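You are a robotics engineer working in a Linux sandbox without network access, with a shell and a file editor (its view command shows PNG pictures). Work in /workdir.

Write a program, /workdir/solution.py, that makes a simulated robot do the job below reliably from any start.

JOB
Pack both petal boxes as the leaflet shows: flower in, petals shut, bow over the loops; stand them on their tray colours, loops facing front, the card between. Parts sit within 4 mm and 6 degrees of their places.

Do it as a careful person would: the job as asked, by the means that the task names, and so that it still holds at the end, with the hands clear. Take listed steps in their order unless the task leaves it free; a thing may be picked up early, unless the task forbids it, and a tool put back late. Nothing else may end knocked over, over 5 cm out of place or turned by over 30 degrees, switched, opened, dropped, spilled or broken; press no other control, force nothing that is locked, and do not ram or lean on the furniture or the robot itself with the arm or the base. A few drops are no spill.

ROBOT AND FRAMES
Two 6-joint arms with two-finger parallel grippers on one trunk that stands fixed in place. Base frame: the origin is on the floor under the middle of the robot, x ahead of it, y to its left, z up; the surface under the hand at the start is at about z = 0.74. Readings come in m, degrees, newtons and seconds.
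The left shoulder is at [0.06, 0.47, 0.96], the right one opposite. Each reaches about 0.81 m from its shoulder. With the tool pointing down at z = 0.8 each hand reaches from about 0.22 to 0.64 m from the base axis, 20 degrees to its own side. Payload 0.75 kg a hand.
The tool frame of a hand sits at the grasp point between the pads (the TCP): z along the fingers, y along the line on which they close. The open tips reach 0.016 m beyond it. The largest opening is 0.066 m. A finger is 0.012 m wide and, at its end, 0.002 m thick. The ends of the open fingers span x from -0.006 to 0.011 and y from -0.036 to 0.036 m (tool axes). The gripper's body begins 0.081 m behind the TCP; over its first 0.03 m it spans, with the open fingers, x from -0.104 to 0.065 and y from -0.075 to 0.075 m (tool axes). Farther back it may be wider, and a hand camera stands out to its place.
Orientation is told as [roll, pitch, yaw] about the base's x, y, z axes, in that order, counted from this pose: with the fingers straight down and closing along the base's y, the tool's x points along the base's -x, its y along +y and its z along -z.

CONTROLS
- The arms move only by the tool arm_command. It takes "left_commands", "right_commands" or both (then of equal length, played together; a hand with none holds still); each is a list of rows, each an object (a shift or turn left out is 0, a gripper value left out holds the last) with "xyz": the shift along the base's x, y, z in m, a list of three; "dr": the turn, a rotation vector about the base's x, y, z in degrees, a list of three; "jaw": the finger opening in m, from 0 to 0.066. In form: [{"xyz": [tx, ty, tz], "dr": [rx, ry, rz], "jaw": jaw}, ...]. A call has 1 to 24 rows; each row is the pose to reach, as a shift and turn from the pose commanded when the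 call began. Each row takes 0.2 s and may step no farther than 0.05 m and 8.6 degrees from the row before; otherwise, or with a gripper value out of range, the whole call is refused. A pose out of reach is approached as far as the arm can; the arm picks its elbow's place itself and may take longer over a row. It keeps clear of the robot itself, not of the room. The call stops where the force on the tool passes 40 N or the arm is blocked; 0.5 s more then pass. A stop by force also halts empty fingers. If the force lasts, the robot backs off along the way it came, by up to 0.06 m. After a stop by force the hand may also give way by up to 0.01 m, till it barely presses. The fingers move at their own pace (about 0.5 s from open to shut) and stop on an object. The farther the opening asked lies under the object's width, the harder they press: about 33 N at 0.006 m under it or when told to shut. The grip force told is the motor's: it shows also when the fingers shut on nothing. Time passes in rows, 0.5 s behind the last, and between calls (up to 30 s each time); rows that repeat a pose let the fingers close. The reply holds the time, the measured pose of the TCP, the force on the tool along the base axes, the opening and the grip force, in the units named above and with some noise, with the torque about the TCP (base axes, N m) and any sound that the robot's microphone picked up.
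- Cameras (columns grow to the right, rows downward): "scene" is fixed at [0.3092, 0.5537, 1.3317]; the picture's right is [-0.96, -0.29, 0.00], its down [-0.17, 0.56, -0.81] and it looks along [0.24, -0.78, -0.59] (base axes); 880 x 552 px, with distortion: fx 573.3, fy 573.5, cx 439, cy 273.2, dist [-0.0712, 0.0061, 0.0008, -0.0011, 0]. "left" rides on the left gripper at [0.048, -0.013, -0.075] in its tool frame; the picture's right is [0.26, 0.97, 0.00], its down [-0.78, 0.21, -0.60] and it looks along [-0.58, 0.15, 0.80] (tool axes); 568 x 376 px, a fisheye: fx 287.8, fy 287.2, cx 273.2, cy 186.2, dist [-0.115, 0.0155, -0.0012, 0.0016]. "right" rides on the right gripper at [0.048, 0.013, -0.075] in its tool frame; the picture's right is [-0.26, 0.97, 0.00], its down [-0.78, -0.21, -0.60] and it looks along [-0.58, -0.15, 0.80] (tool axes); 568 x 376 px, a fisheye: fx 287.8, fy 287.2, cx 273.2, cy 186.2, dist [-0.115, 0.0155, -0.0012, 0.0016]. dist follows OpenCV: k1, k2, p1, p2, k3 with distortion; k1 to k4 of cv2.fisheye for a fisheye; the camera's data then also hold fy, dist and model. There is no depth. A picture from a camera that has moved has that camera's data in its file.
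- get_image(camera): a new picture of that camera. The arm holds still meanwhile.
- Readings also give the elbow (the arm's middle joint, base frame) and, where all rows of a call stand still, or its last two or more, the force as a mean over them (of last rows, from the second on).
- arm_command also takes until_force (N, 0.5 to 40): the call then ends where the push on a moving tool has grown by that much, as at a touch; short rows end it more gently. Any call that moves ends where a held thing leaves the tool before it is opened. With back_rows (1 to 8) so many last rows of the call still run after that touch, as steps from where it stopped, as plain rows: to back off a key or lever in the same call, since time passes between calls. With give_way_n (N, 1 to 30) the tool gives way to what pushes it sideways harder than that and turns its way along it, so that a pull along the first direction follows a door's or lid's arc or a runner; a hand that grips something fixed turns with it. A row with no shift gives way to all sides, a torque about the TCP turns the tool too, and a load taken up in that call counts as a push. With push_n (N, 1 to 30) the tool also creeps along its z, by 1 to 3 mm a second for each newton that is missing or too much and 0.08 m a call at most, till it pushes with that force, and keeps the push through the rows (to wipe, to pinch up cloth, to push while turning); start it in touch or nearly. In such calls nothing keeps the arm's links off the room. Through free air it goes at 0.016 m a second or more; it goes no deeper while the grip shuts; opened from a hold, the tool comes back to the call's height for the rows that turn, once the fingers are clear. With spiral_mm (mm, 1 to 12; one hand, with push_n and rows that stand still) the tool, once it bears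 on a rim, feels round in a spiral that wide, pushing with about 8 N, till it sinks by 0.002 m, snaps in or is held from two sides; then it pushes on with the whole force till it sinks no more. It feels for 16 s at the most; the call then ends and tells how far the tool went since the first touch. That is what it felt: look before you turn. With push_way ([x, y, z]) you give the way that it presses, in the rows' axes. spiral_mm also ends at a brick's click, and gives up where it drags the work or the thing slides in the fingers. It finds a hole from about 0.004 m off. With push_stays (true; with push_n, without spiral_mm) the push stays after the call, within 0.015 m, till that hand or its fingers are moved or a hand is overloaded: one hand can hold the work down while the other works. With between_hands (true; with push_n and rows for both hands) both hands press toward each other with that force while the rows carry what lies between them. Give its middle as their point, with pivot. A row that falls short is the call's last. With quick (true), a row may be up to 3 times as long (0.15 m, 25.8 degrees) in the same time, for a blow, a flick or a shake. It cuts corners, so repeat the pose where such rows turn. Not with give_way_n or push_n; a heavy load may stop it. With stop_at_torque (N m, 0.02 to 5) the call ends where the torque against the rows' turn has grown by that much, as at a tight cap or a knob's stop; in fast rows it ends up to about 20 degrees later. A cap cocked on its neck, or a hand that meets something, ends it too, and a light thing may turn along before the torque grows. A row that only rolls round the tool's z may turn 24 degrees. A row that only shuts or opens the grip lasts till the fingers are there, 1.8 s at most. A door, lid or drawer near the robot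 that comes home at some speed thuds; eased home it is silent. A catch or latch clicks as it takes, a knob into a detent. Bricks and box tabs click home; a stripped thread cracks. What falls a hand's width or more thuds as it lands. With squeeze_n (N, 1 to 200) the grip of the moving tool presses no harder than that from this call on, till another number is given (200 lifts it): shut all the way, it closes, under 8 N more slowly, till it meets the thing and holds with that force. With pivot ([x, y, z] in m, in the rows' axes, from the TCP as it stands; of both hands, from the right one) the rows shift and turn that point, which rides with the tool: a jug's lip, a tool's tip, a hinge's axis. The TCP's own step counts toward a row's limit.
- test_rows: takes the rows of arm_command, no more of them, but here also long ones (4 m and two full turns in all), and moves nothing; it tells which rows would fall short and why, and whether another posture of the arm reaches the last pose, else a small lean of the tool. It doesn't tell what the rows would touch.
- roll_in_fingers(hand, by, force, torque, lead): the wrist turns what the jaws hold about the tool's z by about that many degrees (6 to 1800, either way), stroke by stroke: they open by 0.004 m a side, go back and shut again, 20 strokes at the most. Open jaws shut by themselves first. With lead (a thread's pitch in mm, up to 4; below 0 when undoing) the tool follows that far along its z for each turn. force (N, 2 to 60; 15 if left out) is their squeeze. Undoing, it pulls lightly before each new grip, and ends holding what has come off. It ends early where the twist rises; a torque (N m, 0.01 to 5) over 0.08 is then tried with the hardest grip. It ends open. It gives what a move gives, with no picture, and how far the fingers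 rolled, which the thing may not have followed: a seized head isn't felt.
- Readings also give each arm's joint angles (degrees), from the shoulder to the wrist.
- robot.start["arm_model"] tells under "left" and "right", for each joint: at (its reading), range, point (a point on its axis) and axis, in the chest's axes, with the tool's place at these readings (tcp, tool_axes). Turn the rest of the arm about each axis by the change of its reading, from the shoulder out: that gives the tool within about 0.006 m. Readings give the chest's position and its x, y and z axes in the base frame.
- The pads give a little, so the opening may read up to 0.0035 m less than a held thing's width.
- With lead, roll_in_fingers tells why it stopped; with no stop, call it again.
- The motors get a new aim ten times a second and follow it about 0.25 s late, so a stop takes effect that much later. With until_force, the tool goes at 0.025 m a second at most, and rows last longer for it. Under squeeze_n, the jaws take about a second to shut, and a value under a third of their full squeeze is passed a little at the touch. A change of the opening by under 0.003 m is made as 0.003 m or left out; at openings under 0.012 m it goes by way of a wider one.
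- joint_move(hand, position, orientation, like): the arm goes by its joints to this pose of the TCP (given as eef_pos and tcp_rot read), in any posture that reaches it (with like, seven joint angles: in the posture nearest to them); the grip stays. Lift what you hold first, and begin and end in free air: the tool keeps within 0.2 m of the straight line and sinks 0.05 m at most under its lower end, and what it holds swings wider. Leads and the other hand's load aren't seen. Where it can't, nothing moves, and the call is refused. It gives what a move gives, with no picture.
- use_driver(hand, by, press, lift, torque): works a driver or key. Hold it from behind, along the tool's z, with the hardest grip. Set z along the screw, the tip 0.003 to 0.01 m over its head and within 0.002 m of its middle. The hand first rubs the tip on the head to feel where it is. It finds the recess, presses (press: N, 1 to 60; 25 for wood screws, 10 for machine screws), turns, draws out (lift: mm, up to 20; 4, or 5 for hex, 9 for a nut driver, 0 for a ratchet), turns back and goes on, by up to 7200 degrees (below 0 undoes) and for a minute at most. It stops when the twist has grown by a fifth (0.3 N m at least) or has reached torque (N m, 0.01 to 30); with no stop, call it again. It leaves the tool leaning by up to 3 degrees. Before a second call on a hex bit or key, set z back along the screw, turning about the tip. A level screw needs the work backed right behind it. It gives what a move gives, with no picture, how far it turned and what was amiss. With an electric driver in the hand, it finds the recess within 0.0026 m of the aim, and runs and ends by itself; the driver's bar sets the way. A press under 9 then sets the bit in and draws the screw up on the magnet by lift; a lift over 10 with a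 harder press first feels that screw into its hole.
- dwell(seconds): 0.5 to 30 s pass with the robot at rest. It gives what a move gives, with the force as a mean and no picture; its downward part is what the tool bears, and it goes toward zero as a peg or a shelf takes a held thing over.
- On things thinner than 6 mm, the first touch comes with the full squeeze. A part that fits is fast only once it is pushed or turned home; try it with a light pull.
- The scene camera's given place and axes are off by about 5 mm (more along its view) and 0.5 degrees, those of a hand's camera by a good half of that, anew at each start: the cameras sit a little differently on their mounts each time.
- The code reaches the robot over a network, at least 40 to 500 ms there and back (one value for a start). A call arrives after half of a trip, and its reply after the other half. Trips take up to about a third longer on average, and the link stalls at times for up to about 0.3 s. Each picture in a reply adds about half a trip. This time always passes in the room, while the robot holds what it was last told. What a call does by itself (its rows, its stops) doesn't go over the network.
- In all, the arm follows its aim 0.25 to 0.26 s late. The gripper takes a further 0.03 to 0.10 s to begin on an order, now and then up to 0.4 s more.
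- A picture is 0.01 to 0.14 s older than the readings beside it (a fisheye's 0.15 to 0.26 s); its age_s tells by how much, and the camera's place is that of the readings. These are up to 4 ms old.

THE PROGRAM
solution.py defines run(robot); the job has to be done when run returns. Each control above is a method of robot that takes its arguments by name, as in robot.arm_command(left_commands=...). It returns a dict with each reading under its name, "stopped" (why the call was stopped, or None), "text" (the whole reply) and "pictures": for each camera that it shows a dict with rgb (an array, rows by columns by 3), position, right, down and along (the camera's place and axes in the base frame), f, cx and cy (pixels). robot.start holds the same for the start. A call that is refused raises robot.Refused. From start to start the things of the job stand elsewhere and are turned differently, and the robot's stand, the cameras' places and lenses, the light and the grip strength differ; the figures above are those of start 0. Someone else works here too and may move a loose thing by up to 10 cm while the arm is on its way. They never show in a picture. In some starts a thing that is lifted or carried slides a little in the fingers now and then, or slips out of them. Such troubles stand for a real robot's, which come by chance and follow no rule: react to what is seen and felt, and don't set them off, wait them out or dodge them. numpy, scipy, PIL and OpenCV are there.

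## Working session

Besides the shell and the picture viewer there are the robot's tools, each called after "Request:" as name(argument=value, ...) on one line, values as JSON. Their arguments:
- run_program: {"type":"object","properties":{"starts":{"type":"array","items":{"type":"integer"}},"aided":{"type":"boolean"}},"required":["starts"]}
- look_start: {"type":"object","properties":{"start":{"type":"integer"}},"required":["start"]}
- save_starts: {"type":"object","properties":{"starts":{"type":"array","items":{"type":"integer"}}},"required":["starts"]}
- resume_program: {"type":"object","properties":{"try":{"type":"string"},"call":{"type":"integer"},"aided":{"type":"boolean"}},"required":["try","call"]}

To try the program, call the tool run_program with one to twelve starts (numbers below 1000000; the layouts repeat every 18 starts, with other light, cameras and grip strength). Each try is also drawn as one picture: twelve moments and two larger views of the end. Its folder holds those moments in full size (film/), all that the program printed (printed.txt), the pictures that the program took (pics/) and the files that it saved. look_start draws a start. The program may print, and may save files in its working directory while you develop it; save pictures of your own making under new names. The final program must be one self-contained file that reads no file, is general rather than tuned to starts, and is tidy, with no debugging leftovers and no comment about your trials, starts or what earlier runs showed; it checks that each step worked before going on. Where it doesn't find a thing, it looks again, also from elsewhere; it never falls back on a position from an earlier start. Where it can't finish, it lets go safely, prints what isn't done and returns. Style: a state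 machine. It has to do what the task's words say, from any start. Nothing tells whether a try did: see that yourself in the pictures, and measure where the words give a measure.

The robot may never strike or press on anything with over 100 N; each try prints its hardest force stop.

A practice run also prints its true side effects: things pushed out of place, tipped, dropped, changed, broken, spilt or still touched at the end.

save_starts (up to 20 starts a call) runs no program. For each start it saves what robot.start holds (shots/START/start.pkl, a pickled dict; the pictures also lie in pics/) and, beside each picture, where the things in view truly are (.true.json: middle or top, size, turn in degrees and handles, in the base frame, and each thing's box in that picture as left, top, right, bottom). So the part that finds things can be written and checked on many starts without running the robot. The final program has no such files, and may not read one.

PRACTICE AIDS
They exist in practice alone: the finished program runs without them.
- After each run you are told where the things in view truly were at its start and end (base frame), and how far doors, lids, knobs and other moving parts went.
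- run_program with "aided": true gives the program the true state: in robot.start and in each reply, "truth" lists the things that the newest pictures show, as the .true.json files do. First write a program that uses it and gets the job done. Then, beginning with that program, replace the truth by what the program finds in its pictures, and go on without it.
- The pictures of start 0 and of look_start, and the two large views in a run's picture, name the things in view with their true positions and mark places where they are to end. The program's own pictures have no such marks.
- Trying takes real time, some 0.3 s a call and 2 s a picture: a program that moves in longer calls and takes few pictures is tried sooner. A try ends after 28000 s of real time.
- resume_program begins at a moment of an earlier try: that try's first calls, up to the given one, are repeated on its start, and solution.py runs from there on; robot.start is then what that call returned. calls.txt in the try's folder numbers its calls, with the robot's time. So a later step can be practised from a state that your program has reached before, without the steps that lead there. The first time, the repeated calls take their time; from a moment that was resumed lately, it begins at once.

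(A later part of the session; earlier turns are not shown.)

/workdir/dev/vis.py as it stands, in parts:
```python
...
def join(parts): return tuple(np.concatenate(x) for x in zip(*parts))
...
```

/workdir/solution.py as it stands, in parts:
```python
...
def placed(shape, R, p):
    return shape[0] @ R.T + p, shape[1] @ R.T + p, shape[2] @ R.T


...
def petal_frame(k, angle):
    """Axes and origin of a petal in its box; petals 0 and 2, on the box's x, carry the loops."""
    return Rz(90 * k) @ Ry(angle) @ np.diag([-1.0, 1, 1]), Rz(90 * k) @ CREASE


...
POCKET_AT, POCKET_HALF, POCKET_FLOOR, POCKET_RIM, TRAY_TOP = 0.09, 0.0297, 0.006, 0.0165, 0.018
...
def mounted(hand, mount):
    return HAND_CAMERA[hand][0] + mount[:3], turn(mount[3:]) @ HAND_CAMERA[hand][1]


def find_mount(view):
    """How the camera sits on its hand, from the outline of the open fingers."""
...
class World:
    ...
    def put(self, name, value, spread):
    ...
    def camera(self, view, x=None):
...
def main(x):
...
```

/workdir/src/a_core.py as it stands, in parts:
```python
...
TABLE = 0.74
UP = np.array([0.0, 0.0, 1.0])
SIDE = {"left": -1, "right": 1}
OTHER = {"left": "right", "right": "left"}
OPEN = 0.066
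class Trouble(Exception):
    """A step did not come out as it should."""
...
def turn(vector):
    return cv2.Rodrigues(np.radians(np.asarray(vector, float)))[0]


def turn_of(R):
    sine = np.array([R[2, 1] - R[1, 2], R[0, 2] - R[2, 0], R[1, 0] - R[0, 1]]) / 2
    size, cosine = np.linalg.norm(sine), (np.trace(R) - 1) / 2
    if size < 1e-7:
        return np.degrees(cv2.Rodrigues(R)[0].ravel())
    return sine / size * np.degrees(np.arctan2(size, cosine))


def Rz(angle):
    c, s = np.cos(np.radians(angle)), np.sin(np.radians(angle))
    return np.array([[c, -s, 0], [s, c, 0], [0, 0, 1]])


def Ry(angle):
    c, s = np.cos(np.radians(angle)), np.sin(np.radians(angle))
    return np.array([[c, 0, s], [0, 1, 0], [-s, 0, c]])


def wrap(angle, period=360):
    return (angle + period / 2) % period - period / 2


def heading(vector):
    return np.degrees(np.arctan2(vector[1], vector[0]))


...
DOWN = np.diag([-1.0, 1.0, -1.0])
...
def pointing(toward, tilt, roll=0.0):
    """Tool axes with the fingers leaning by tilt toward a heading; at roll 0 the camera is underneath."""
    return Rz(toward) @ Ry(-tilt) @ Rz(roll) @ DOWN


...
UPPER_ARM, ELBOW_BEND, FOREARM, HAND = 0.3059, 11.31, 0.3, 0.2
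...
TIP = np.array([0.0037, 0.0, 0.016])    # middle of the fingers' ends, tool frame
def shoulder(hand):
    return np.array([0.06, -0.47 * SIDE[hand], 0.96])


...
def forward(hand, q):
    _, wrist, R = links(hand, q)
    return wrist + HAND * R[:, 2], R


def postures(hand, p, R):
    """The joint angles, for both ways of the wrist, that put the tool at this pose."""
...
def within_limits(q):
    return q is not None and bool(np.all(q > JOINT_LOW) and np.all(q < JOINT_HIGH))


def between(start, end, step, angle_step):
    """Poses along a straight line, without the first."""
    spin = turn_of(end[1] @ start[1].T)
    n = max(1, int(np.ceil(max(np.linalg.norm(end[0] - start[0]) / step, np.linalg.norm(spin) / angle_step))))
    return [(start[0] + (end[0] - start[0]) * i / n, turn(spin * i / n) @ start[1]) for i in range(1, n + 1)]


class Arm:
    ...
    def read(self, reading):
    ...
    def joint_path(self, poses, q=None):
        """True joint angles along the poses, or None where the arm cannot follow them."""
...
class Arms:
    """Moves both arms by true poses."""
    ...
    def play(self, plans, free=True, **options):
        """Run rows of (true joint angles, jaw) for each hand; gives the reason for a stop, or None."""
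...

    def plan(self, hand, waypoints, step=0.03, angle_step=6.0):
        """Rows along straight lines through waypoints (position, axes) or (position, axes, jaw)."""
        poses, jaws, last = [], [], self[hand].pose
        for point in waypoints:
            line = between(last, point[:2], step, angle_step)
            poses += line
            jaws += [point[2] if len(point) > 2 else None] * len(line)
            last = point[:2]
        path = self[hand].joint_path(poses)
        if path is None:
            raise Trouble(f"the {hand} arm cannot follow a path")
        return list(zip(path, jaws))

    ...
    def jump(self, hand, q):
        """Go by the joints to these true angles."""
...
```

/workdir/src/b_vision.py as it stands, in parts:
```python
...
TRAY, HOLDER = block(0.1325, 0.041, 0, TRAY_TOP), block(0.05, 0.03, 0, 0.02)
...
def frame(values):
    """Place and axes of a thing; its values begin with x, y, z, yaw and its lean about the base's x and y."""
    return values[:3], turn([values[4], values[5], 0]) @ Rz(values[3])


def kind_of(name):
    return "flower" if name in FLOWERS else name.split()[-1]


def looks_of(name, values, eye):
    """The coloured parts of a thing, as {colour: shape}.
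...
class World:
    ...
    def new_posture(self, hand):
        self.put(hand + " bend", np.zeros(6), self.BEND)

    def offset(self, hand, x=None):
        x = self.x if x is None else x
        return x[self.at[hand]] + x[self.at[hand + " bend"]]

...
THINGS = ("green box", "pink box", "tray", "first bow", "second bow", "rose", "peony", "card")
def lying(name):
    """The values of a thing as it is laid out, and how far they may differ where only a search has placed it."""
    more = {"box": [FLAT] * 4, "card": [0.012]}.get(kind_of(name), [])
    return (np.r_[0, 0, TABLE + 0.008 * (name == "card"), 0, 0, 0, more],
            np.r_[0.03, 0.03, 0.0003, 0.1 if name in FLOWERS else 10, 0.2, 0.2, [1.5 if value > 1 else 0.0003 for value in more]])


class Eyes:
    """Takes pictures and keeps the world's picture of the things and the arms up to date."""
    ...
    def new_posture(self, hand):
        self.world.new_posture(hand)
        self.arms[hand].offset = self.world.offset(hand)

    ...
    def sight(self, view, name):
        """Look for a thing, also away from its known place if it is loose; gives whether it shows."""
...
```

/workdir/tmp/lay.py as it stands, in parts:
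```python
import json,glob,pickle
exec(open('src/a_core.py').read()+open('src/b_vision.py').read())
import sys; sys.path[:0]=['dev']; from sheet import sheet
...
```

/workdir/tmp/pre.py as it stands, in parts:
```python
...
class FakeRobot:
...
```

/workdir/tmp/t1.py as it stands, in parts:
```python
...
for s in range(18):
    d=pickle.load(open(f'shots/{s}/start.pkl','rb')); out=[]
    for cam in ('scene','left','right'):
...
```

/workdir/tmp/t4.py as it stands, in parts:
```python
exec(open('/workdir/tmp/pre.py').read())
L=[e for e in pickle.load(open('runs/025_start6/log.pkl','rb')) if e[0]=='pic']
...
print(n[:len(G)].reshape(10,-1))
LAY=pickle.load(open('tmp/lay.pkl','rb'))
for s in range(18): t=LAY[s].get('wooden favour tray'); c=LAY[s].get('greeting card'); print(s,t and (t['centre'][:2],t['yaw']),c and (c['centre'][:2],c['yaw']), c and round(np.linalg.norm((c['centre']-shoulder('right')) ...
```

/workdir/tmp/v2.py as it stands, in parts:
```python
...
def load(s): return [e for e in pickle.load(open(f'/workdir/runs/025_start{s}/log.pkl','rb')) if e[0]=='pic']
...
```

```bash
cd /workdir && cat > src/c_moves.py <<'E'


# ---------------------------------------------------------------- where a hand can be

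def at_tip(tip, R):
    """The tool pose that has the fingers' ends at this point."""
    return np.asarray(tip, float) - R @ TIP, R


def tip_of(pose):
    return pose[0] + pose[1] @ TIP


def drawn_back(pose, by):
    return pose[0] - pose[1][:, 2] * by, pose[1]


def raised(pose, by):
    return pose[0] + UP * by, pose[1]


def no_lower(pose, height):
    return raised(pose, max(0.0, height - tip_of(pose)[2]))


def carried(pose, start, end):
    """Where a pose goes that rides on a frame which moves from start to end."""
    spin = end[1] @ start[1].T
    return end[0] + spin @ (pose[0] - start[0]), spin @ pose[1]


def strain(hand, pose):
    """How awkward a pose is for an arm; infinite where the arm cannot take it."""
    found = postures(hand, *pose)
    wrist = pose[0] - HAND * pose[1][:, 2]
    if not found or not within_limits(found[0]) or abs(found[0][5]) > 162 or found[0][4] < 15 or wrist[0] < 0.19:
        return np.inf
    stretch = np.linalg.norm(wrist - shoulder(hand))
    return (max(0, stretch - 0.52) / 0.04) ** 2 + (max(0, 0.25 - wrist[0]) / 0.05) ** 2 + (found[0][5] / 160) ** 4


def gap(pose, jaw, points):
    """About how far the hand stays from the points."""
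    x, y, z = ((points - pose[0]) @ pose[1]).T
    y, back = np.abs(y) - jaw / 2, TIP[2] - z
    fingers = np.max([-0.0013 - 0.33 * back - x, x - 0.0088 - 0.21 * back, -y, y - 0.002 - 0.39 * back, -back], 0)
    body = np.max([np.abs(x) - 0.027, y - 0.045, 0.071 - back], 0)
    cameras = np.max([x - 0.068, -0.113 - x, y + jaw / 2 - 0.03, np.where(x > 0, 0.085, 0.11) - back], 0)
    return min(fingers.min(), body.min(), cameras.min())


def crowding(pose, jaw, points):
    room = gap(pose, jaw, points)
    return np.inf if room < 0.002 else (max(0, 0.016 - room) / 0.006) ** 2


def from_line(points, a, b):
    """The level distances of points from the line between a and b."""
    way = (b - a)[:2]
    t = np.clip((points[:, :2] - a[:2]) @ way / (way @ way + 1e-9), 0, 1)
    return np.linalg.norm(points[:, :2] - a[:2] - t[:, None] * way, axis=1)


# ---------------------------------------------------------------- how things are gripped

Grip = namedtuple("Grip", "jaw squeeze widths release radius hang")
GRIPS = {"box": Grip(0.02, 10, (-1, 0.004), 0.02, 0.1, 0.035),
         "flower": Grip(0.056, 6, (0.028, 0.041), 0.047, 0.02, 0),
         "bow": Grip(0.056, 8, (0.036, 0.044), 0.054, 0.03, 0),
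         "card": Grip(0.024, 10, (-1, 0.005), 0.016, 0.036, 0.002),
         "tray": Grip(0.042, 10, (0.046, 0.067), 0.042, 0.14, 0)}
Transfer = namedtuple("Transfer", "cost hand pick goal")


def leaning(point, low, axes, leans):
    """Grips about a point, leaning round the line on which the fingers close, with the tips down to low."""
    for R in (axes, axes @ Rz(180)):
        for lean in leans:
            tool = R @ Ry(lean)
            depth = (point[2] - low - 0.005 * abs(np.sin(np.radians(lean)))) / -tool[2, 2]
            yield (lean / 22) ** 2, at_tip(point + tool[:, 2] * depth, tool)


def grips(name, values):
    """The poses in which a thing can be taken, each with a cost."""
    kind, (p, R) = kind_of(name), frame(values)
    if kind == "box":
        for k in (1, 3):
            origin, axes = petal_frame(k, values[6 + k])
            tip = p + R @ (origin + axes @ [0.0095, 0, 0.044])
            for roll in (90, -90):
                for lean in (0, 12, -12):
                    yield (lean / 10) ** 2, at_tip(tip, R @ pointing(90 * k + 180, 15, roll) @ Ry(lean))
    elif kind == "flower":
        waist, low = (0.015, 0.007) if name == "rose" else (0.008, 0.003)
        for toward in range(0, 180, 30):
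            yield from leaning(p + UP * waist, p[2] + low, pointing(toward, 0), (0, 15, -15, 30, -30))
    elif kind == "bow":
        yield from leaning(p + UP * 0.006, p[2] + 0.003, R @ DOWN, (0, 12, -12, 24, -24, 36, -36))
    elif kind == "card":
        for tilt in (0, 4, -4, 8, -8):
            for cost, pose in leaning(p + UP * 0.044, p[2] + 0.034, R @ turn([tilt, 0, 0]) @ DOWN, (0, 10, -10, 20, -20, 30, -30)):
                yield cost + (tilt / 4) ** 2, pose
    else:
        for x in POCKET_AT.values():
            for diagonal in (45, -45):
                yield from leaning(p + R @ [x, 0, 0.013], p[2] + 0.008, R @ pointing(diagonal, 0), range(-40, 41, 10))


# The leaflet leans away at the back of the table.
LEAFLET = np.array([[0.63 + 0.55 * z, y, TABLE + z] for z in np.arange(0.02, 0.27, 0.03) for y in np.arange(-0.24, 0.3, 0.03)])


class Hands:
    """Moves the hands round what stands on the table, and takes things from place to place."""

    def __init__(self, robot):
        self.arms = Arms(robot)
        self.eyes = Eyes(robot, self.arms)
        self.world = self.eyes.world
        self.holder = None          # the frame of the card's holder
        self.holding = None         # the hand, the thing in it, and the thing's frame in the tool's

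    def points(self, name, values=None):
        """Points on a thing."""
        values = self.world[name] if values is None else values
        if name == "tray":
            return placed(TRAY, *frame(values))[1]
        return np.vstack([shape[1] for shape in looks_of(name, values, UP).values()])

    def obstacles(self, *but):
        known = [self.points(name) for name in THINGS if self.eyes.sightings[name] and name not in but]
        return np.vstack(known + [LEAFLET] + ([placed(HOLDER, *self.holder)[1]] if self.holder else []))

    def go(self, hand, *waypoints, step=0.02, **options):
        stop = self.arms.play({hand: self.arms.plan(hand, waypoints, step)}, **options)
        if stop:
            raise Trouble(f"the {hand} hand was stopped: {stop}")

    def rest_pose(self, hand):
        return at_tip([0.27, -0.45 * SIDE[hand], TABLE + 0.2], pointing(0, 0))

    def park(self, hand):
        if np.linalg.norm(self.arms[hand].pose[0] - self.rest_pose(hand)[0]) > 0.03:
            self.travel(hand, self.rest_pose(hand), alone=False)

    def travel(self, hand, goal, jaw=OPEN, alone=True):
        """Take an empty hand to a pose, over whatever stands between."""
        if alone:
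            self.park(OTHER[hand])
        start, points = self.arms[hand].pose, self.obstacles()[:, :]
        far = np.linalg.norm(start[0] - goal[0]) > 0.06 or np.linalg.norm(turn_of(goal[1] @ start[1].T)) > 25
        if not far:
            return self.go(hand, (*goal, jaw))
        self.eyes.new_posture(hand)
        near = (from_line(points, start[0], goal[0]) < 0.11) & (points[:, 2] < TABLE + 0.11) & (points[:, 0] < 0.63)
        height = max(points[near, 2], default=TABLE) + 0.04
        start = self.arms[hand].pose
        out = drawn_back(start, min(0.05, max(0, height - tip_of(start)[2])))
        ends = [postures(hand, *no_lower(pose, height)) for pose in (out, goal)]
        if not all(ends):
            raise Trouble(f"the {hand} arm cannot rise over the things")
        a, b = ends[0][0], ends[1][0]
        fine = [no_lower(forward(hand, a + (b - a) * t), height) for t in np.linspace(0, 1, 41)]
        effort = np.cumsum([max(np.linalg.norm(p[0] - q[0]) / 0.038, np.linalg.norm(turn_of(p[1] @ q[1].T)) / 6.8)
                            for p, q in zip(fine, fine[1:])])
        shares = np.interp(np.linspace(0, effort[-1], int(effort[-1]) + 2), np.r_[0, effort], np.linspace(0, 1, 41))
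        across = [(*no_lower(forward(hand, a + (b - a) * t), height), jaw) for t in shares]
        self.go(hand, out, across[0][:2], *across, across[-1], (*goal, jaw), step=0.042)

    def look(self, hand, *names):
        """Take a picture with a hand's camera; gives those of the things that show."""
        self.last_view = view = self.eyes.view(hand)
        return [name for name in names if self.eyes.sight(view, name)]

    def route(self, hand, name, start, end):
        """Waypoints that carry a thing level and low from one tool pose to above another, or None."""
        grip, points = GRIPS[kind_of(name)], self.obstacles(name)
        away = from_line(points, tip_of(start), tip_of(end))
        if kind_of(name) == "box":
            away = away - 0.05
        under = max(points[(away < grip.radius + 0.012) & (points[:, 0] < 0.63), 2], default=TABLE)
        beside = max(points[(away < 0.12) & (points[:, 0] < 0.63), 2], default=TABLE)
        above = {"box": 0.04, "card": 0.036}.get(kind_of(name), 0.007) + grip.hang
        height = max(under + above + 0.014, beside - 0.045, tip_of(start)[2] + 0.02 + grip.hang, tip_of(end)[2] + 0.025 + grip.hang)
        start, end = no_lower(start, height), no_lower(end, height)
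        spin = heading((end[1] @ start[1].T)[:, 0])
        rest = turn_of(end[1] @ (Rz(spin) @ start[1]).T)
        for way in (spin, spin - 360 * np.sign(spin)):
            count = int(max(np.linalg.norm(end[0] - start[0]) / 0.026, abs(way) / 6.5)) + 1
            poses = [at_tip(tip_of(start) + (tip_of(end) - tip_of(start)) * t, turn(rest * t) @ Rz(way * t) @ start[1])
                     for t in np.linspace(0, 1, count + 1)]
            if all(strain(hand, pose) < np.inf for pose in poses) and self.arms[hand].joint_path(poses, postures(hand, *start)[0]):
                return poses
        return None

    def plan(self, name, goals, hands=tuple(SIDE)):
        """The easiest way to take a thing to one of the goals (cost, frame), or None."""
        values, points = self.world[name], self.obstacles(name)
        kind, now = kind_of(name), frame(values)
        jaw, goals = GRIPS[kind].jaw, sorted(goals, key=lambda goal: goal[0])
        picks = []
        for cost, pose in grips(name, values):
            costs = {hand: cost + strain(hand, pose) + 0.2 * strain(hand, drawn_back(pose, 0.08)) for hand in hands}
            if min(costs.values()) < np.inf:
                near = crowding(pose, jaw, points)
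                picks += [(cost + near, hand, pose) for hand, cost in costs.items()]
        best = Transfer(1e3, None, None, None)
        for cost, hand, pose in sorted(picks, key=lambda pick: pick[0]):
            for extra, goal in goals:
                if cost + extra >= best.cost:
                    break
                place = carried(pose, now, goal)
                total = cost + extra + strain(hand, place) + np.linalg.norm(turn_of(goal[1] @ now[1].T)) / 200
                if total < best.cost:
                    total += crowding(place, jaw, points)
                if total < best.cost and (kind == "tray" or self.route(hand, name, pose, place)):
                    best = Transfer(total, hand, pose, goal)
        return best if best.hand else None

    def reach_for(self, name, goals, hands=tuple(SIDE)):
        """Bring a hand before a thing and look at it there, until it is where the grip was planned for."""
        for _ in range(4):
            transfer = self.plan(name, goals, hands)
            if transfer is None:
                raise Trouble(f"no grip takes the {name} where it is to go")
            before = frame(self.world[name])
            self.travel(transfer.hand, drawn_back(transfer.pick, 0.09 if kind_of(name) in ("box", "tray") else 0.07))
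            if not self.look(transfer.hand, name):
                self.eyes.sightings[name] = 0
                raise Trouble(f"the {name} is not where it was")
            now = frame(self.world[name])
            if np.linalg.norm(now[0] - before[0]) < 0.012 and np.linalg.norm(turn_of(now[1] @ before[1].T)) < 7:
                return transfer._replace(pick=carried(transfer.pick, before, now))
        raise Trouble(f"the {name} does not stay in place")

    def close_on(self, name, transfer):
        hand, grip = transfer.hand, GRIPS[kind_of(name)]
        before = (*drawn_back(transfer.pick, 0.028), grip.jaw)
        self.go(hand, before, before, before, squeeze_n=grip.squeeze)
        self.go(hand, transfer.pick, step=0.008)
        width = self.arms.jaw(hand, OPEN if name == "tray" else 0, squeeze_n=grip.squeeze)
        self.holding = hand, name, carried(frame(self.world[name]), self.arms[hand].pose, (np.zeros(3), np.eye(3)))
        if not grip.widths[0] < width < grip.widths[1]:
            raise Trouble(f"the grip on the {name} is {width * 1000:.0f} mm wide")

    def held_frame(self):
        hand, _, inside = self.holding
        return carried(inside, (np.zeros(3), np.eye(3)), self.arms[hand].pose)

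    def pose_for(self, goal):
        """The tool pose that puts the held thing into this frame."""
        return carried((np.zeros(3), np.eye(3)), self.holding[2], goal)

    def expect(self, name, where, spread, more=None):
        """Believe a thing to be in this frame, give or take the spread of its six values."""
        values, (p, R) = self.world[name], where
        yaw = heading(R[:, 0])
        lean = turn_of(R @ Rz(-yaw))
        more = values[6:] if more is None else more
        self.world.put(name, np.r_[p, yaw, lean[:2], more], np.r_[spread, [3 if kind_of(name) == "box" else 0.0005] * len(more)])

    def check_held(self):
        """Look at the thing in the fingers and note how it sits there."""
        hand, name, _ = self.holding
        kind = kind_of(name)
        angles = [0.1, 0.1, 0.1] if kind == "flower" else [3, 3, 3]
        view = self.eyes.view(hand)
        self.world.camera(view)
        self.expect(name, self.held_frame(), [0.003] * 3 + angles, [0.0] if kind == "card" else None)
        fit = self.world.fit(view, name, self.world[name], (20, 14, 9, 6, 4, 3))
        if fit.fitting < 0.5 or fit.in_sight < 0.2:
            raise Trouble(f"the {name} does not show in the fingers")
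        camera, (at, axes) = self.world.camera(view, fit.x), mounted(hand, self.world[hand + " mount"])
        self.holding = hand, name, carried(frame(fit.x[self.world.at[name]]), camera, (at, axes))

    def carry(self, goal):
        """Lift the held thing and bring it over its goal."""
        hand, name, _ = self.holding
        route = self.route(hand, name, self.arms[hand].pose, self.pose_for(goal))
        if route is None:
            raise Trouble(f"the {name} cannot be carried to its goal")
        self.eyes.loose.discard(name)
        self.go(hand, route[0], step=0.012)
        self.eyes.new_posture(hand)
        self.go(hand, *route, step=0.035)

    def let_go(self, spread):
        """Open the fingers, draw the hand back and expect the thing where it was let go."""
        hand, name, _ = self.holding
        kind, where = kind_of(name), self.held_frame()
        self.arms.jaw(hand, GRIPS[kind].release)
        self.holding = None
        pose = self.arms[hand].pose
        self.go(hand, drawn_back(pose, 0.03), step=0.01)
        self.go(hand, (*drawn_back(pose, 0.09 if kind in ("box", "tray") else 0.07), OPEN), squeeze_n=200)
        self.expect(name, where, spread)
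E
cat > src/d_job.py <<'E'


# ---------------------------------------------------------------- the job

FLOWER_OF = {"green": "rose", "pink": "peony"}
BENCH = np.array([0.33, 0.0, TABLE])     # here both hands can point straight down into the tray
RESTING = 0.016                          # height of an open box's floor as it rests on a pocket's rim


def from_rectangle(points, where, half):
    """The level distances of points from a rectangle in a frame."""
    return np.linalg.norm(np.maximum(np.abs((points - where[0]) @ where[1])[:, :2] - half, 0), axis=1)


class Packer(Hands):
    def __init__(self, robot):
        super().__init__(robot)
        self.robot = robot
        self.done = set()
        self.tray_home = None

    # ------------------------------------------------------------ looking

    def missing(self, names=THINGS):
        return [name for name in names if self.eyes.sightings[name] < 2]

    def take_in(self, view):
        for name in THINGS:
            if name in self.eyes.loose:
                self.eyes.sight(view, name)
        if self.eyes.sightings["card"] and "card" in self.eyes.loose:
            card = self.world["card"]
            self.holder = np.r_[card[:2], TABLE], Rz(card[3])

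    def wake(self):
        start = self.robot.start["pictures"]
        for hand in SIDE:
            self.eyes.find_mount(self.eyes.view(hand, start[hand]))
        self.take_in(self.eyes.view("scene", start["scene"]))
        for hand in SIDE:
            self.arms.jump(hand, postures(hand, *raised(self.rest_pose(hand), 0.025))[0])

    def survey(self):
        self.take_in(self.eyes.view("scene"))
        for hand, side in SIDE.items():
            for x, y, yaw, tilt in ((0.26, 0.12, 15, 0), (0.38, 0.15, 60, 15), (0.5, 0.28, -15, 0), (0.52, 0.36, 105, 0)):
                self.travel(hand, at_tip([x, -y * side, TABLE + 0.26], pointing(yaw * side, tilt)))
                self.take_in(self.eyes.view(hand))
        if self.missing(("green box", "pink box", "tray", "card")):
            raise Trouble("not found: " + ", ".join(self.missing()))

    # ------------------------------------------------------------ making room

    def bench(self):
        """The tray's frame while it is worked on."""
        return BENCH, Rz(90 * np.sign(wrap(self.world["tray"][3])))

    def lane(self, start, end):
        """Frames along which the tray slides clear of the card's holder."""
        holder = placed(HOLDER, *self.holder)[1]
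        lanes = []
        for corner in ((start[0] + end[0]) / 2, np.r_[start[0][0], end[0][1:]], np.r_[end[0][0], start[0][1:]]):
            middle = corner, turn(turn_of(end[1] @ start[1].T) / 2) @ start[1]
            frames = [start] + between(start, middle, 0.012, 2) + between(middle, end, 0.012, 2)
            lanes.append((min(0.015, *(from_rectangle(holder, where, (0.1325, 0.041)).min() for where in frames)), frames))
        return max(lanes, key=lambda lane: lane[0])[1]

    def room_left(self, points):
        """How far points stay from the places that the tray and the open boxes on it need."""
        lane = [] if "tray fetched" in self.done else self.lane(frame(self.world["tray"]), self.bench())[::2]
        return np.min([from_rectangle(points, self.bench(), half) for half in ((0.19, 0.04), (0.14, 0.075))]
                      + [from_rectangle(points, where, (0.1325, 0.041)) for where in lane], 0)

    def pocket(self, colour, z=0.0):
        p, R = frame(self.world["tray"])
        return p + R @ [POCKET_AT[colour], 0, z]

    def side_of(self, colour):
        """1 where this colour's pocket lies to the left on the bench, -1 to the right."""
        return np.sign(self.bench()[1][1, 0] * POCKET_AT[colour])

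    def bow_of(self, colour):
        bows = sorted(("first bow", "second bow"), key=lambda name: -self.world[name][1] * self.side_of(colour))
        return next(name for name in bows if name in self.eyes.loose or not self.eyes.sightings[name])

    def free_spots(self, name, side):
        """Goals on the table for a thing, the cheaper the nearer to the arm on this side."""
        kind = kind_of(name)
        others = self.obstacles(name)[::3, :2]
        values = lying(name)[0]
        own = self.points(name, values)[::5 if kind == "box" else 12]
        middles = np.array([[x, y, 0] for x in np.arange(0.25, 0.53, 0.035) for y in np.arange(-0.42, 0.43, 0.035)])
        goals = []
        for yaw in range(0, 180, 45 if kind == "box" else 180):
            outlines = middles[:, None] + own @ Rz(yaw).T
            room = self.room_left(outlines.reshape(-1, 3)).reshape(len(middles), -1).min(1)
            for middle, points in zip(middles[room > 0.02], outlines[room > 0.02]):
                apart = np.sqrt(((points[:, None, :2] - others) ** 2).sum(-1).min())
                if apart > 0.02 and np.abs(points[:, 1]).max() < 0.45:
                    cost = 12 * np.linalg.norm(middle[:2] - [0.33, 0.28 * side]) + 60 * max(0, 0.045 - apart)
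                    turns = (yaw, yaw + 180) if kind == "box" else self.world[name][3] + np.arange(0, 360, 45)
                    goals += [(cost, (middle + UP * TABLE, Rz(a))) for a in turns]
        return goals

    def set_aside(self, name, side):
        transfer = self.reach_for(name, self.free_spots(name, side))
        self.close_on(name, transfer)
        self.carry(transfer.goal)
        self.go(transfer.hand, raised(self.pose_for(transfer.goal), 0.001), step=0.01)
        self.let_go([0.005, 0.005, 0.0003, 4, 0.2, 0.2])
        self.lay_flat(name)
        if not self.look(transfer.hand, name):
            self.eyes.sightings[name] = 0
            raise Trouble(f"the {name} is not where it was put")

    def lay_flat(self, name):
        """Believe a thing to lie on the table, about where it is thought to be."""
        values, spread = lying(name)
        values[[0, 1, 3]], spread[:2] = self.world[name][[0, 1, 3]], 0.006
        self.world.put(name, values, spread * np.r_[1, 1, 1, 0.5, 1, 1, [2] * (len(values) - 6)])
        self.eyes.loose.add(name)

    def clear(self):
        """Move one of the things that lie in the tray's way; boxes go first."""
        sides = {}
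        for colour, flower in FLOWER_OF.items():
            sides.update(dict.fromkeys((colour + " box", flower, self.bow_of(colour)), self.side_of(colour)))
        blocking = [name for name in THINGS if name in sides and self.eyes.sightings[name]
                    and self.room_left(self.points(name)).min() < 0.012]
        for name in blocking:
            if self.plan(name, self.free_spots(name, sides[name])):
                return self.set_aside(name, sides[name])
        if blocking:
            raise Trouble("cannot clear away: " + ", ".join(blocking))
        if self.missing():
            raise Trouble("not found: " + ", ".join(self.missing()))
        self.done.add("cleared")

    def fetch_tray(self):
        """Open the fingers into the corners of a pocket and slide the tray to the bench."""
        transfer = self.reach_for("tray", [(0, self.bench())])
        hand, start = transfer.hand, frame(self.world["tray"])
        self.tray_home = self.tray_home or start
        self.close_on("tray", transfer)
        self.go(hand, *[self.pose_for(where) for where in self.lane(start, transfer.goal)], free=False)
        self.let_go([0.005, 0.005, 0.0003, 3, 0.2, 0.2])
        self.lay_flat("tray")
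        if not self.look(hand, "tray"):
            self.eyes.sightings["tray"] = 0
            raise Trouble("the tray is not where it was slid")
        p, R = frame(self.world["tray"])
        if np.linalg.norm(p - BENCH) > 0.02 or abs(turn_of(R @ transfer.goal[1].T)[2]) > 8:
            raise Trouble("the tray did not come along")
        self.done.add("tray fetched")

    # ------------------------------------------------------------ packing

    def within_reach(self, name, goals, colour):
        """Hand a thing over by way of the table where no arm takes it to its goal with ease."""
        transfer = self.plan(name, goals)
        if name in self.eyes.loose and (transfer is None or transfer.cost > 7):
            self.set_aside(name, self.side_of(colour))

    def set_out(self, colour):
        """Rest the open box on its pocket, with the loops along the tray."""
        name = colour + " box"

        def goals():
            return [(0, (self.pocket(colour, RESTING), Rz(self.world["tray"][3] + a))) for a in (0, 180)]
        self.within_reach(name, goals(), colour)
        for _ in range(4):
            transfer = self.reach_for(name, goals())
            hand = transfer.hand
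            self.close_on(name, transfer)
            self.carry(transfer.goal)
            self.look(hand, "tray")
            goal = min(goals(), key=lambda goal: np.abs(goal[1][1] - transfer.goal[1]).sum())[1]
            self.go(hand, raised(self.pose_for(goal), 0.035), raised(self.pose_for(goal), 0.002), step=0.008)
            self.let_go([0.004, 0.004, 0.001, 4, 3, 3])
            if name not in self.look(hand, name, "tray"):
                raise Trouble(f"the {name} is not on its pocket")
            box = self.world[name]
            if (np.linalg.norm((box[:3] - self.pocket(colour))[:2]) < 0.003 and np.hypot(*box[4:6]) < 5
                    and abs(wrap(box[3] - self.world["tray"][3], 180)) < 4):
                return self.done.add(colour + " set out")
        raise Trouble(f"the {name} does not sit square on its pocket")

    def flower(self, colour):
        """Stand the flower in the middle of the box."""
        name, box = FLOWER_OF[colour], colour + " box"

        def goals():
            return [(0, (self.world[box][:3] + UP * 0.001, Rz(self.world[name][3] + a))) for a in range(0, 360, 30)]
        self.within_reach(name, goals(), colour)
        for _ in range(4):
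            transfer = self.reach_for(name, goals())
            hand = transfer.hand
            self.close_on(name, transfer)
            self.carry(transfer.goal)
            self.check_held()
            self.look(hand, box)
            place = self.pose_for((self.world[box][:3] + UP * 0.002, transfer.goal[1]))
            self.go(hand, raised(place, 0.025), raised(place, 0.025), place, step=0.008)
            self.let_go([0.003, 0.003, 0.001, 0.1, 0.1, 0.1])
            if len(self.look(hand, box, name)) < 2:
                raise Trouble(f"the {name} does not show in its box")
            if np.linalg.norm((self.world[name] - self.world[box][:6])[:2]) < 0.0025:
                return self.done.add(colour + " flower in")
        raise Trouble(f"the {name} does not stand in the middle of its box")
E
cat > dev/x.py <<'E'


# ---- development harness
import pickle,traceback,time,sys
np.set_printoptions(precision=2,suppress=True,linewidth=200)
LOG=[]; TRUTH={}
TN={'green box':'green favour box','pink box':'pink favour box','tray':'wooden favour tray','rose':'yellow wax rose','peony':'purple wax peony','card':'greeting card'}
def _truth(r):
    bows=[t for t in r.get('truth',[]) or [] if t['name']=='ribbon bow']
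    for t in r.get('truth',[]) or []:
        if t['name']!='ribbon bow': TRUTH[t['name']]=t
    if len(bows)==2: TRUTH['bow0'],TRUTH['bow1']=bows
    elif bows:
        t=bows[0]; ks=[k for k in TRUTH if k.startswith('bow')]; d=[np.linalg.norm(np.array(TRUTH[k]['centre'])-t['centre']) for k in ks]
        TRUTH[ks[int(np.argmin(d))] if len(ks)==2 or (d and min(d)<0.01) else 'bow%d'%len(ks)]=t
class Spy:
    def __init__(s,robot):
        s.r=robot; s.start=robot.start; s.Refused=robot.Refused; s.last=robot.start; s.n=0; _truth(robot.start); s.p=None
        LOG.append(('start',{k:v for k,v in robot.start.items() if k!='text'}))
    def __getattr__(s,name):
        f=getattr(s.r,name)
        def call(**kw):
            r=f(**kw); s.n+=1; _truth(r)
            if name=='get_image':
                pic=dict(r['pictures'][kw['camera']]); pic['rgb']=cv2.imencode('.jpg',pic['rgb'],[1,97,cv2.IMWRITE_JPEG_SAMPLING_FACTOR,cv2.IMWRITE_JPEG_SAMPLING_FACTOR_444])[1]
                w=s.p.world; LOG.append(('pic',kw['camera'],'c%d %s'%(s.n,sys._getframe(2).f_code.co_name),pic,{k:v for k,v in s.last.items() if k not in('pictures','text','truth')},dict(TRUTH),(dict(w.at),w.x.copy(),w.P.copy(),dict(s.p.eyes.sightings),set(s.p.eyes.loose),s.p.holding)))
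            elif 'left_eef_pos' in r:
                s.last=r; LOG.append(('move',{k:v for k,v in r.items() if k not in('pictures','text')},name,kw,s.n))
                extra={k:v for k,v in r.items() if k not in s.start and 'allow a turn' not in k and 'mean force' not in k and k not in('truth','stopped')}
                if extra or r['stopped']: note('  call',s.n,'stopped',r['stopped'],extra)
            return r
        return call
def note(*a): print(*a,file=open('notes.txt','a'))
def tru(n,near=None):
    ts=[t for k,t in TRUTH.items() if k==TN.get(n) or n.endswith('bow') and k.startswith('bow')]
    return None if not ts else ts[0] if near is None else min(ts,key=lambda t:np.linalg.norm(near[:2]-t['centre'][:2]))
def petals(col):
    x=TRUTH[col+' favour box']; out=[None]*4
    for n in ('left','right','front loop','back loop'):
        t=TRUTH.get(f'{col} box {n} petal')
        if t: out[int(round((heading(np.subtract(t['pivot'],x['centre']))-x['yaw'])/90))%4]=t['now']
    return out
def tinfo(n,v):
    t=tru(n,v)
    if t is None: return ''
    return 'true %s yaw %.1f tilt %.1f %s'%(np.round(np.multiply(t['centre'],1e3)).astype(int),t['yaw'],t.get('tilt',0),petals(n.split()[0]) if 'box' in n else '')
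def watch(p):
    spy=p.robot; spy.p=p; acc=p.eyes.accept; fit=p.world.fit
    def fit2(view,name,start,reaches):
        f=fit(view,name,start,reaches); v=f.x[p.world.at[name]]
        if sys._getframe(2).f_code.co_name!='take_in' and sys._getframe(3).f_code.co_name!='take_in':
            note(f'  c{spy.n} {view.camera[0]} {name}: fit {f.fitting*100:.0f} sight {f.in_sight*100:.0f} sur {f.surprise:.0f}',np.round(np.r_[v[:3]*1e3,v[3:]],1),tinfo(name,v))
        return f
    p.world.fit=fit2
def dump(p,tag):
    d={k:v for k,v in p.__dict__.items() if k not in('robot','arms','eyes','world','last_view')}
    pickle.dump((d,p.world.at,p.world.x,p.world.P,p.eyes.sightings,p.eyes.loose,p.eyes.wood,{h:(a.command,a.learnt) for h,a in p.arms.arm.items()},dict(TRUTH),p.robot.n),open('s%d.pkl'%p.robot.n,'wb'))
    note('== call',p.robot.n,'t %.0f'%p.robot.last['time_s'],tag)
def undump(p,fn):
    d,p.world.at,p.world.x,p.world.P,p.eyes.sightings,p.eyes.loose,p.eyes.wood,A,T,p.robot.n=pickle.load(open(fn,'rb')); p.__dict__.update(d)
    TRUTH.update(T)
    for h in A: p.arms[h].command,p.arms[h].learnt=A[h]; p.arms[h].offset=p.world.offset(h)
def run(robot):
    p=Packer(Spy(robot)); watch(p)
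    try: main(p)
    except Exception: note(traceback.format_exc()); print(traceback.format_exc()[-400:])
    finally: pickle.dump(LOG,open('log.pkl','wb'))
E
cat > mk.sh <<'E'
#!/bin/bash
# ./mk.sh dev/eN.py -> experiment ; ./mk.sh -> final
cd /workdir
if [ -n "$1" ]; then cat src/*.py dev/x.py "$@" > solution.py; else cat src/*.py > solution.py; fi
python3 -c "import ast;ast.parse(open('solution.py').read())"
E
sed -i 's/def plan(self, hand, waypoints, step=0.03, angle_step=6.0)/def plan(self, hand, waypoints, step=0.03, angle_step=7.5)/; s/self.obstacles()\[:, :\]/self.obstacles()/' src/a_core.py src/c_moves.py
cat > tmp/t5.py <<'E'
exec(open('/workdir/tmp/pre.py').read())
LAY=pickle.load(open('tmp/lay.pkl','rb'))
def setup(s):
    st=pickle.load(open(f'shots/{s}/start.pkl','rb')); p=Packer(FakeRobot(st)); T=LAY[s]
    for n in THINGS:
        t=T.get(TN.get(n) or ('bow0' if 'first' in n else 'bow1'))
        if t is None: print('no',n); continue
        v=lying(n)[0]; v[:2]=t['centre'][:2]; v[3]=t['yaw']; p.world.put(n,v,lying(n)[1]); p.eyes.sightings[n]=3
    c=p.world['card']; p.holder=np.r_[c[:2],TABLE],Rz(c[3]); return p
def desc(tr): R=tr.pick[1]; return f"{tr.hand[0]} {tr.cost:.1f} t{np.degrees(np.arccos(-R[2,2])):.0f}"
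for s in range(18):
    p=setup(s); out=[]; t0=time.time()
    def aside(name,side):
        tr=p.plan(name,p.free_spots(name,side)); out.append(f"{name[:2]}>({tr.goal[0][0]:.2f},{tr.goal[0][1]:.2f}) {desc(tr)};"); p.expect(name,tr.goal,[.001]*6)
    p.set_aside=aside
    try:
        for _ in range(9):
            if 'cleared' not in p.done: p.clear()
        tr=p.plan('tray',[(0,p.bench())]); out.append('TRAY '+desc(tr)); p.expect('tray',tr.goal,[.001]*6); p.done.add('tray fetched')
        for c in FLOWER_OF:
            n=c+' box'; g=[(0,(p.pocket(c,RESTING),Rz(p.world['tray'][3]+a))) for a in(0,180)]; p.within_reach(n,g,c); tr=p.plan(n,g); out.append(c[0]+'B '+desc(tr)); p.expect(n,tr.goal,[.001]*6)
            f=FLOWER_OF[c]; g=[(0,(p.world[n][:3]+UP*.001,Rz(p.world[f][3]+a))) for a in range(0,360,30)]; p.within_reach(f,g,c); tr=p.plan(f,g); out.append('F '+desc(tr)); p.expect(f,tr.goal,[.001]*6)
            p.expect(n,(p.pocket(c,.006),Rz(90)),[.001]*6,[1,5,1,5])
        for c in FLOWER_OF:
            f=p.bow_of(c); g=[(0,(p.pocket(c,.064),Rz(a))) for a in(90,270)]; p.within_reach(f,g,c); tr=p.plan(f,g); out.append('W '+desc(tr)); p.expect(f,tr.goal,[.001]*6); p.eyes.loose.discard(f)
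        tr=p.plan('card',[(0,(BENCH+UP*.006,Rz(-90)))]); out.append('C '+desc(tr))
    except Exception as e: out.append('FAIL %r'%e)
    print(s,' '.join(out),'%.0fs'%(time.time()-t0))
E
python3 tmp/t5.py
```

```text
0 gr>(0.32,0.28) l 0.2 t15; pi>(0.32,-0.28) r 0.4 t15; fi>(0.46,0.28) l 1.6 t0; TRAY r 1.6 t20 gB l 0.8 t15 F l 2.9 t15 pB r 0.9 t15 F r 4.5 t0 W l 1.2 t0 W r 1.0 t0 C r 3.1 t4 3s
1 gr>(0.39,0.31) l 1.0 t15; FAIL Trouble('cannot clear away: pink box') 2s
2 gr>(0.32,0.28) l 0.7 t15; pi>(0.36,-0.35) r 1.9 t15; fi>(0.32,0.42) l 2.1 t0; pe>(0.39,-0.21) r 1.3 t0; pe>(0.39,-0.21) r 1.1 t0; pe>(0.39,-0.21) r 1.1 t0; pe>(0.39,-0.21) r 1.1 t0; pe>(0.39,-0.21) r 1.1 t0; pe>(0.39,-0.21) r 1.1 t0; TRAY r 0.2 t10 gB l 0.8 t15 F l 2.5 t0 pB r 1.0 t15 F r 4.6 t0 W l 1.5 t0 W r 0.9 t0 C r 0.3 t10 4s
3 gr>(0.32,0.31) l 1.1 t15; fi>(0.43,0.17) l 1.7 t0; FAIL Trouble('cannot clear away: pink box') 3s
4 gr>(0.36,0.31) l 1.2 t15; pi>(0.36,-0.28) r 0.8 t15; se>(0.32,-0.42) r 1.8 t0; ro>(0.29,0.21) l 1.0 t0; ro>(0.29,0.21) l 1.0 t0; ro>(0.29,0.21) l 1.0 t0; ro>(0.29,0.21) l 1.0 t0; ro>(0.29,0.21) l 1.0 t0; ro>(0.29,0.21) l 1.0 t0; TRAY r 0.6 t10 gB l 0.8 t15 F l 2.9 t15 pB r 0.8 t15 pe>(0.36,-0.32) r 7.2 t30; F r 4.5 t0 W l 1.0 t0 W r 1.6 t0 C r 0.3 t10 4s
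5 gr>(0.32,0.31) l 0.5 t15; pi>(0.50,0.31) l 10.1 t15; ro>(0.25,0.21) l 1.3 t0; TRAY r 0.3 t10 gB l 1.0 t15 F l 2.5 t0 pB l 3.6 t19 F r 4.5 t0 W l 1.9 t12 W r 1.3 t0 C r 0.3 t10 3s
6 gr>(0.32,0.28) l 0.3 t15; pi>(0.29,-0.32) r 0.8 t15; fi>(0.43,0.35) l 1.9 t12; ro>(0.46,0.28) l 3.6 t30; TRAY r 0.9 t20 gB l 0.8 t15 F l 2.5 t0 pB r 0.6 t15 F r 4.5 t0 W l 1.4 t0 W r 1.4 t0 C r 3.2 t11 3s
7 gr>(0.46,0.31) l 1.6 t15; pi>(0.29,-0.32) r 0.8 t15; se>(0.39,-0.32) r 2.5 t12; TRAY r 0.2 t10 gB l 0.8 t15 F l 2.6 t0 pB r 0.8 t15 F r 4.5 t0 W l 1.5 t0 W r 1.1 t0 C r 0.3 t10 3s
8 gr>(0.25,-0.28) r 8.4 t15; fi>(0.36,0.28) l 0.3 t0; se>(0.39,-0.25) r 1.3 t0; pe>(0.50,-0.42) r 2.6 t0; TRAY r 1.0 t10 gB r 3.7 t19 F l 2.5 t0 pB r 0.9 t15 F r 4.5 t0 W l 1.0 t0 W r 1.1 t0 C r 0.4 t10 2s
9 gr>(0.32,0.28) l 1.1 t15; pi>(0.39,-0.28) r 2.1 t15; TRAY l 0.8 t10 gB l 0.8 t15 F l 2.5 t0 pB r 0.8 t15 F r 4.5 t0 W l 1.3 t0 W r 1.0 t0 C r 0.3 t10 3s
10 gr>(0.32,0.28) l 0.4 t15; pi>(0.46,-0.28) r 2.2 t15; TRAY r 0.9 t20 gB l 0.8 t15 F l 2.5 t0 pB r 1.2 t15 F r 4.5 t0 fi>(0.32,0.28) l 7.2 t36; W l 1.0 t0 W r 1.6 t0 C r 6.8 t11 3s
11 gr>(0.25,-0.35) r 2.2 t15; FAIL Trouble('cannot clear away: pink box') 2s
12 gr>(0.32,0.28) l 0.2 t15; pi>(0.50,0.24) l 8.8 t19; ro>(0.25,0.17) l 1.6 t0; TRAY r 0.3 t10 gB l 0.8 t15 F l 2.5 t0 pB l 2.6 t19 F r 6.4 t30 W l 1.2 t0 W r 1.1 t0 C r 0.3 t10 3s
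13 gr>(0.39,0.35) l 1.9 t15; pi>(0.50,0.24) l 13.2 t19; se>(0.32,-0.25) r 0.5 t0; TRAY r 0.3 t10 gB l 2.1 t19 F l 2.8 t15 pB l 2.4 t19 F r 4.5 t0 W l 1.1 t0 W r 1.4 t0 C r 0.3 t10 3s
14 gr>(0.32,0.31) l 0.6 t15; pi>(0.25,-0.32) r 1.8 t15; pe>(0.36,-0.25) r 0.5 t0; TRAY r 0.2 t10 gB l 1.0 t15 F l 4.4 t30 pB r 1.0 t15 F r 4.6 t0 W l 1.0 t0 W r 1.2 t0 C r 0.3 t10 3s
15 gr>(0.32,0.28) l 3.2 t19; pi>(0.32,-0.32) r 0.7 t15; se>(0.46,-0.21) r 1.8 t0; ro>(0.50,0.28) l 5.2 t30; TRAY r 2.6 t20 gB l 0.9 t15 F l 2.5 t0 pB r 0.8 t15 F r 4.5 t0 W l 1.3 t0 W r 1.0 t0 C r 0.5 t10 3s
16 gr>(0.32,0.28) l 0.1 t15; pi>(0.36,-0.32) r 0.6 t15; fi>(0.46,-0.18) r 6.0 t12; se>(0.25,-0.21) r 1.4 t0; TRAY l 1.6 t20 gB l 0.8 t15 F l 2.5 t0 pB r 1.0 t15 F r 4.5 t0 W r 3.0 t24 W r 1.5 t0 C r 3.7 t30 3s
17 pi>(0.25,-0.35) r 1.9 t15; fi>(0.25,0.28) l 2.5 t12; se>(0.25,-0.21) r 1.3 t0; TRAY r 0.2 t10 gB l 0.8 t15 F l 2.5 t0 pB r 1.0 t15 F r 4.6 t0 W l 1.1 t0 W r 1.0 t0 C r 0.3 t10 2s
```

```bash
cd /workdir && sed -i "s#src/a_core.py').read()+open('src/b_vision.py#old/a_core.py').read()+open('old/b_vision.py#" tmp/lay.py && python3 tmp/lay.py
```

```text
(no output)
```

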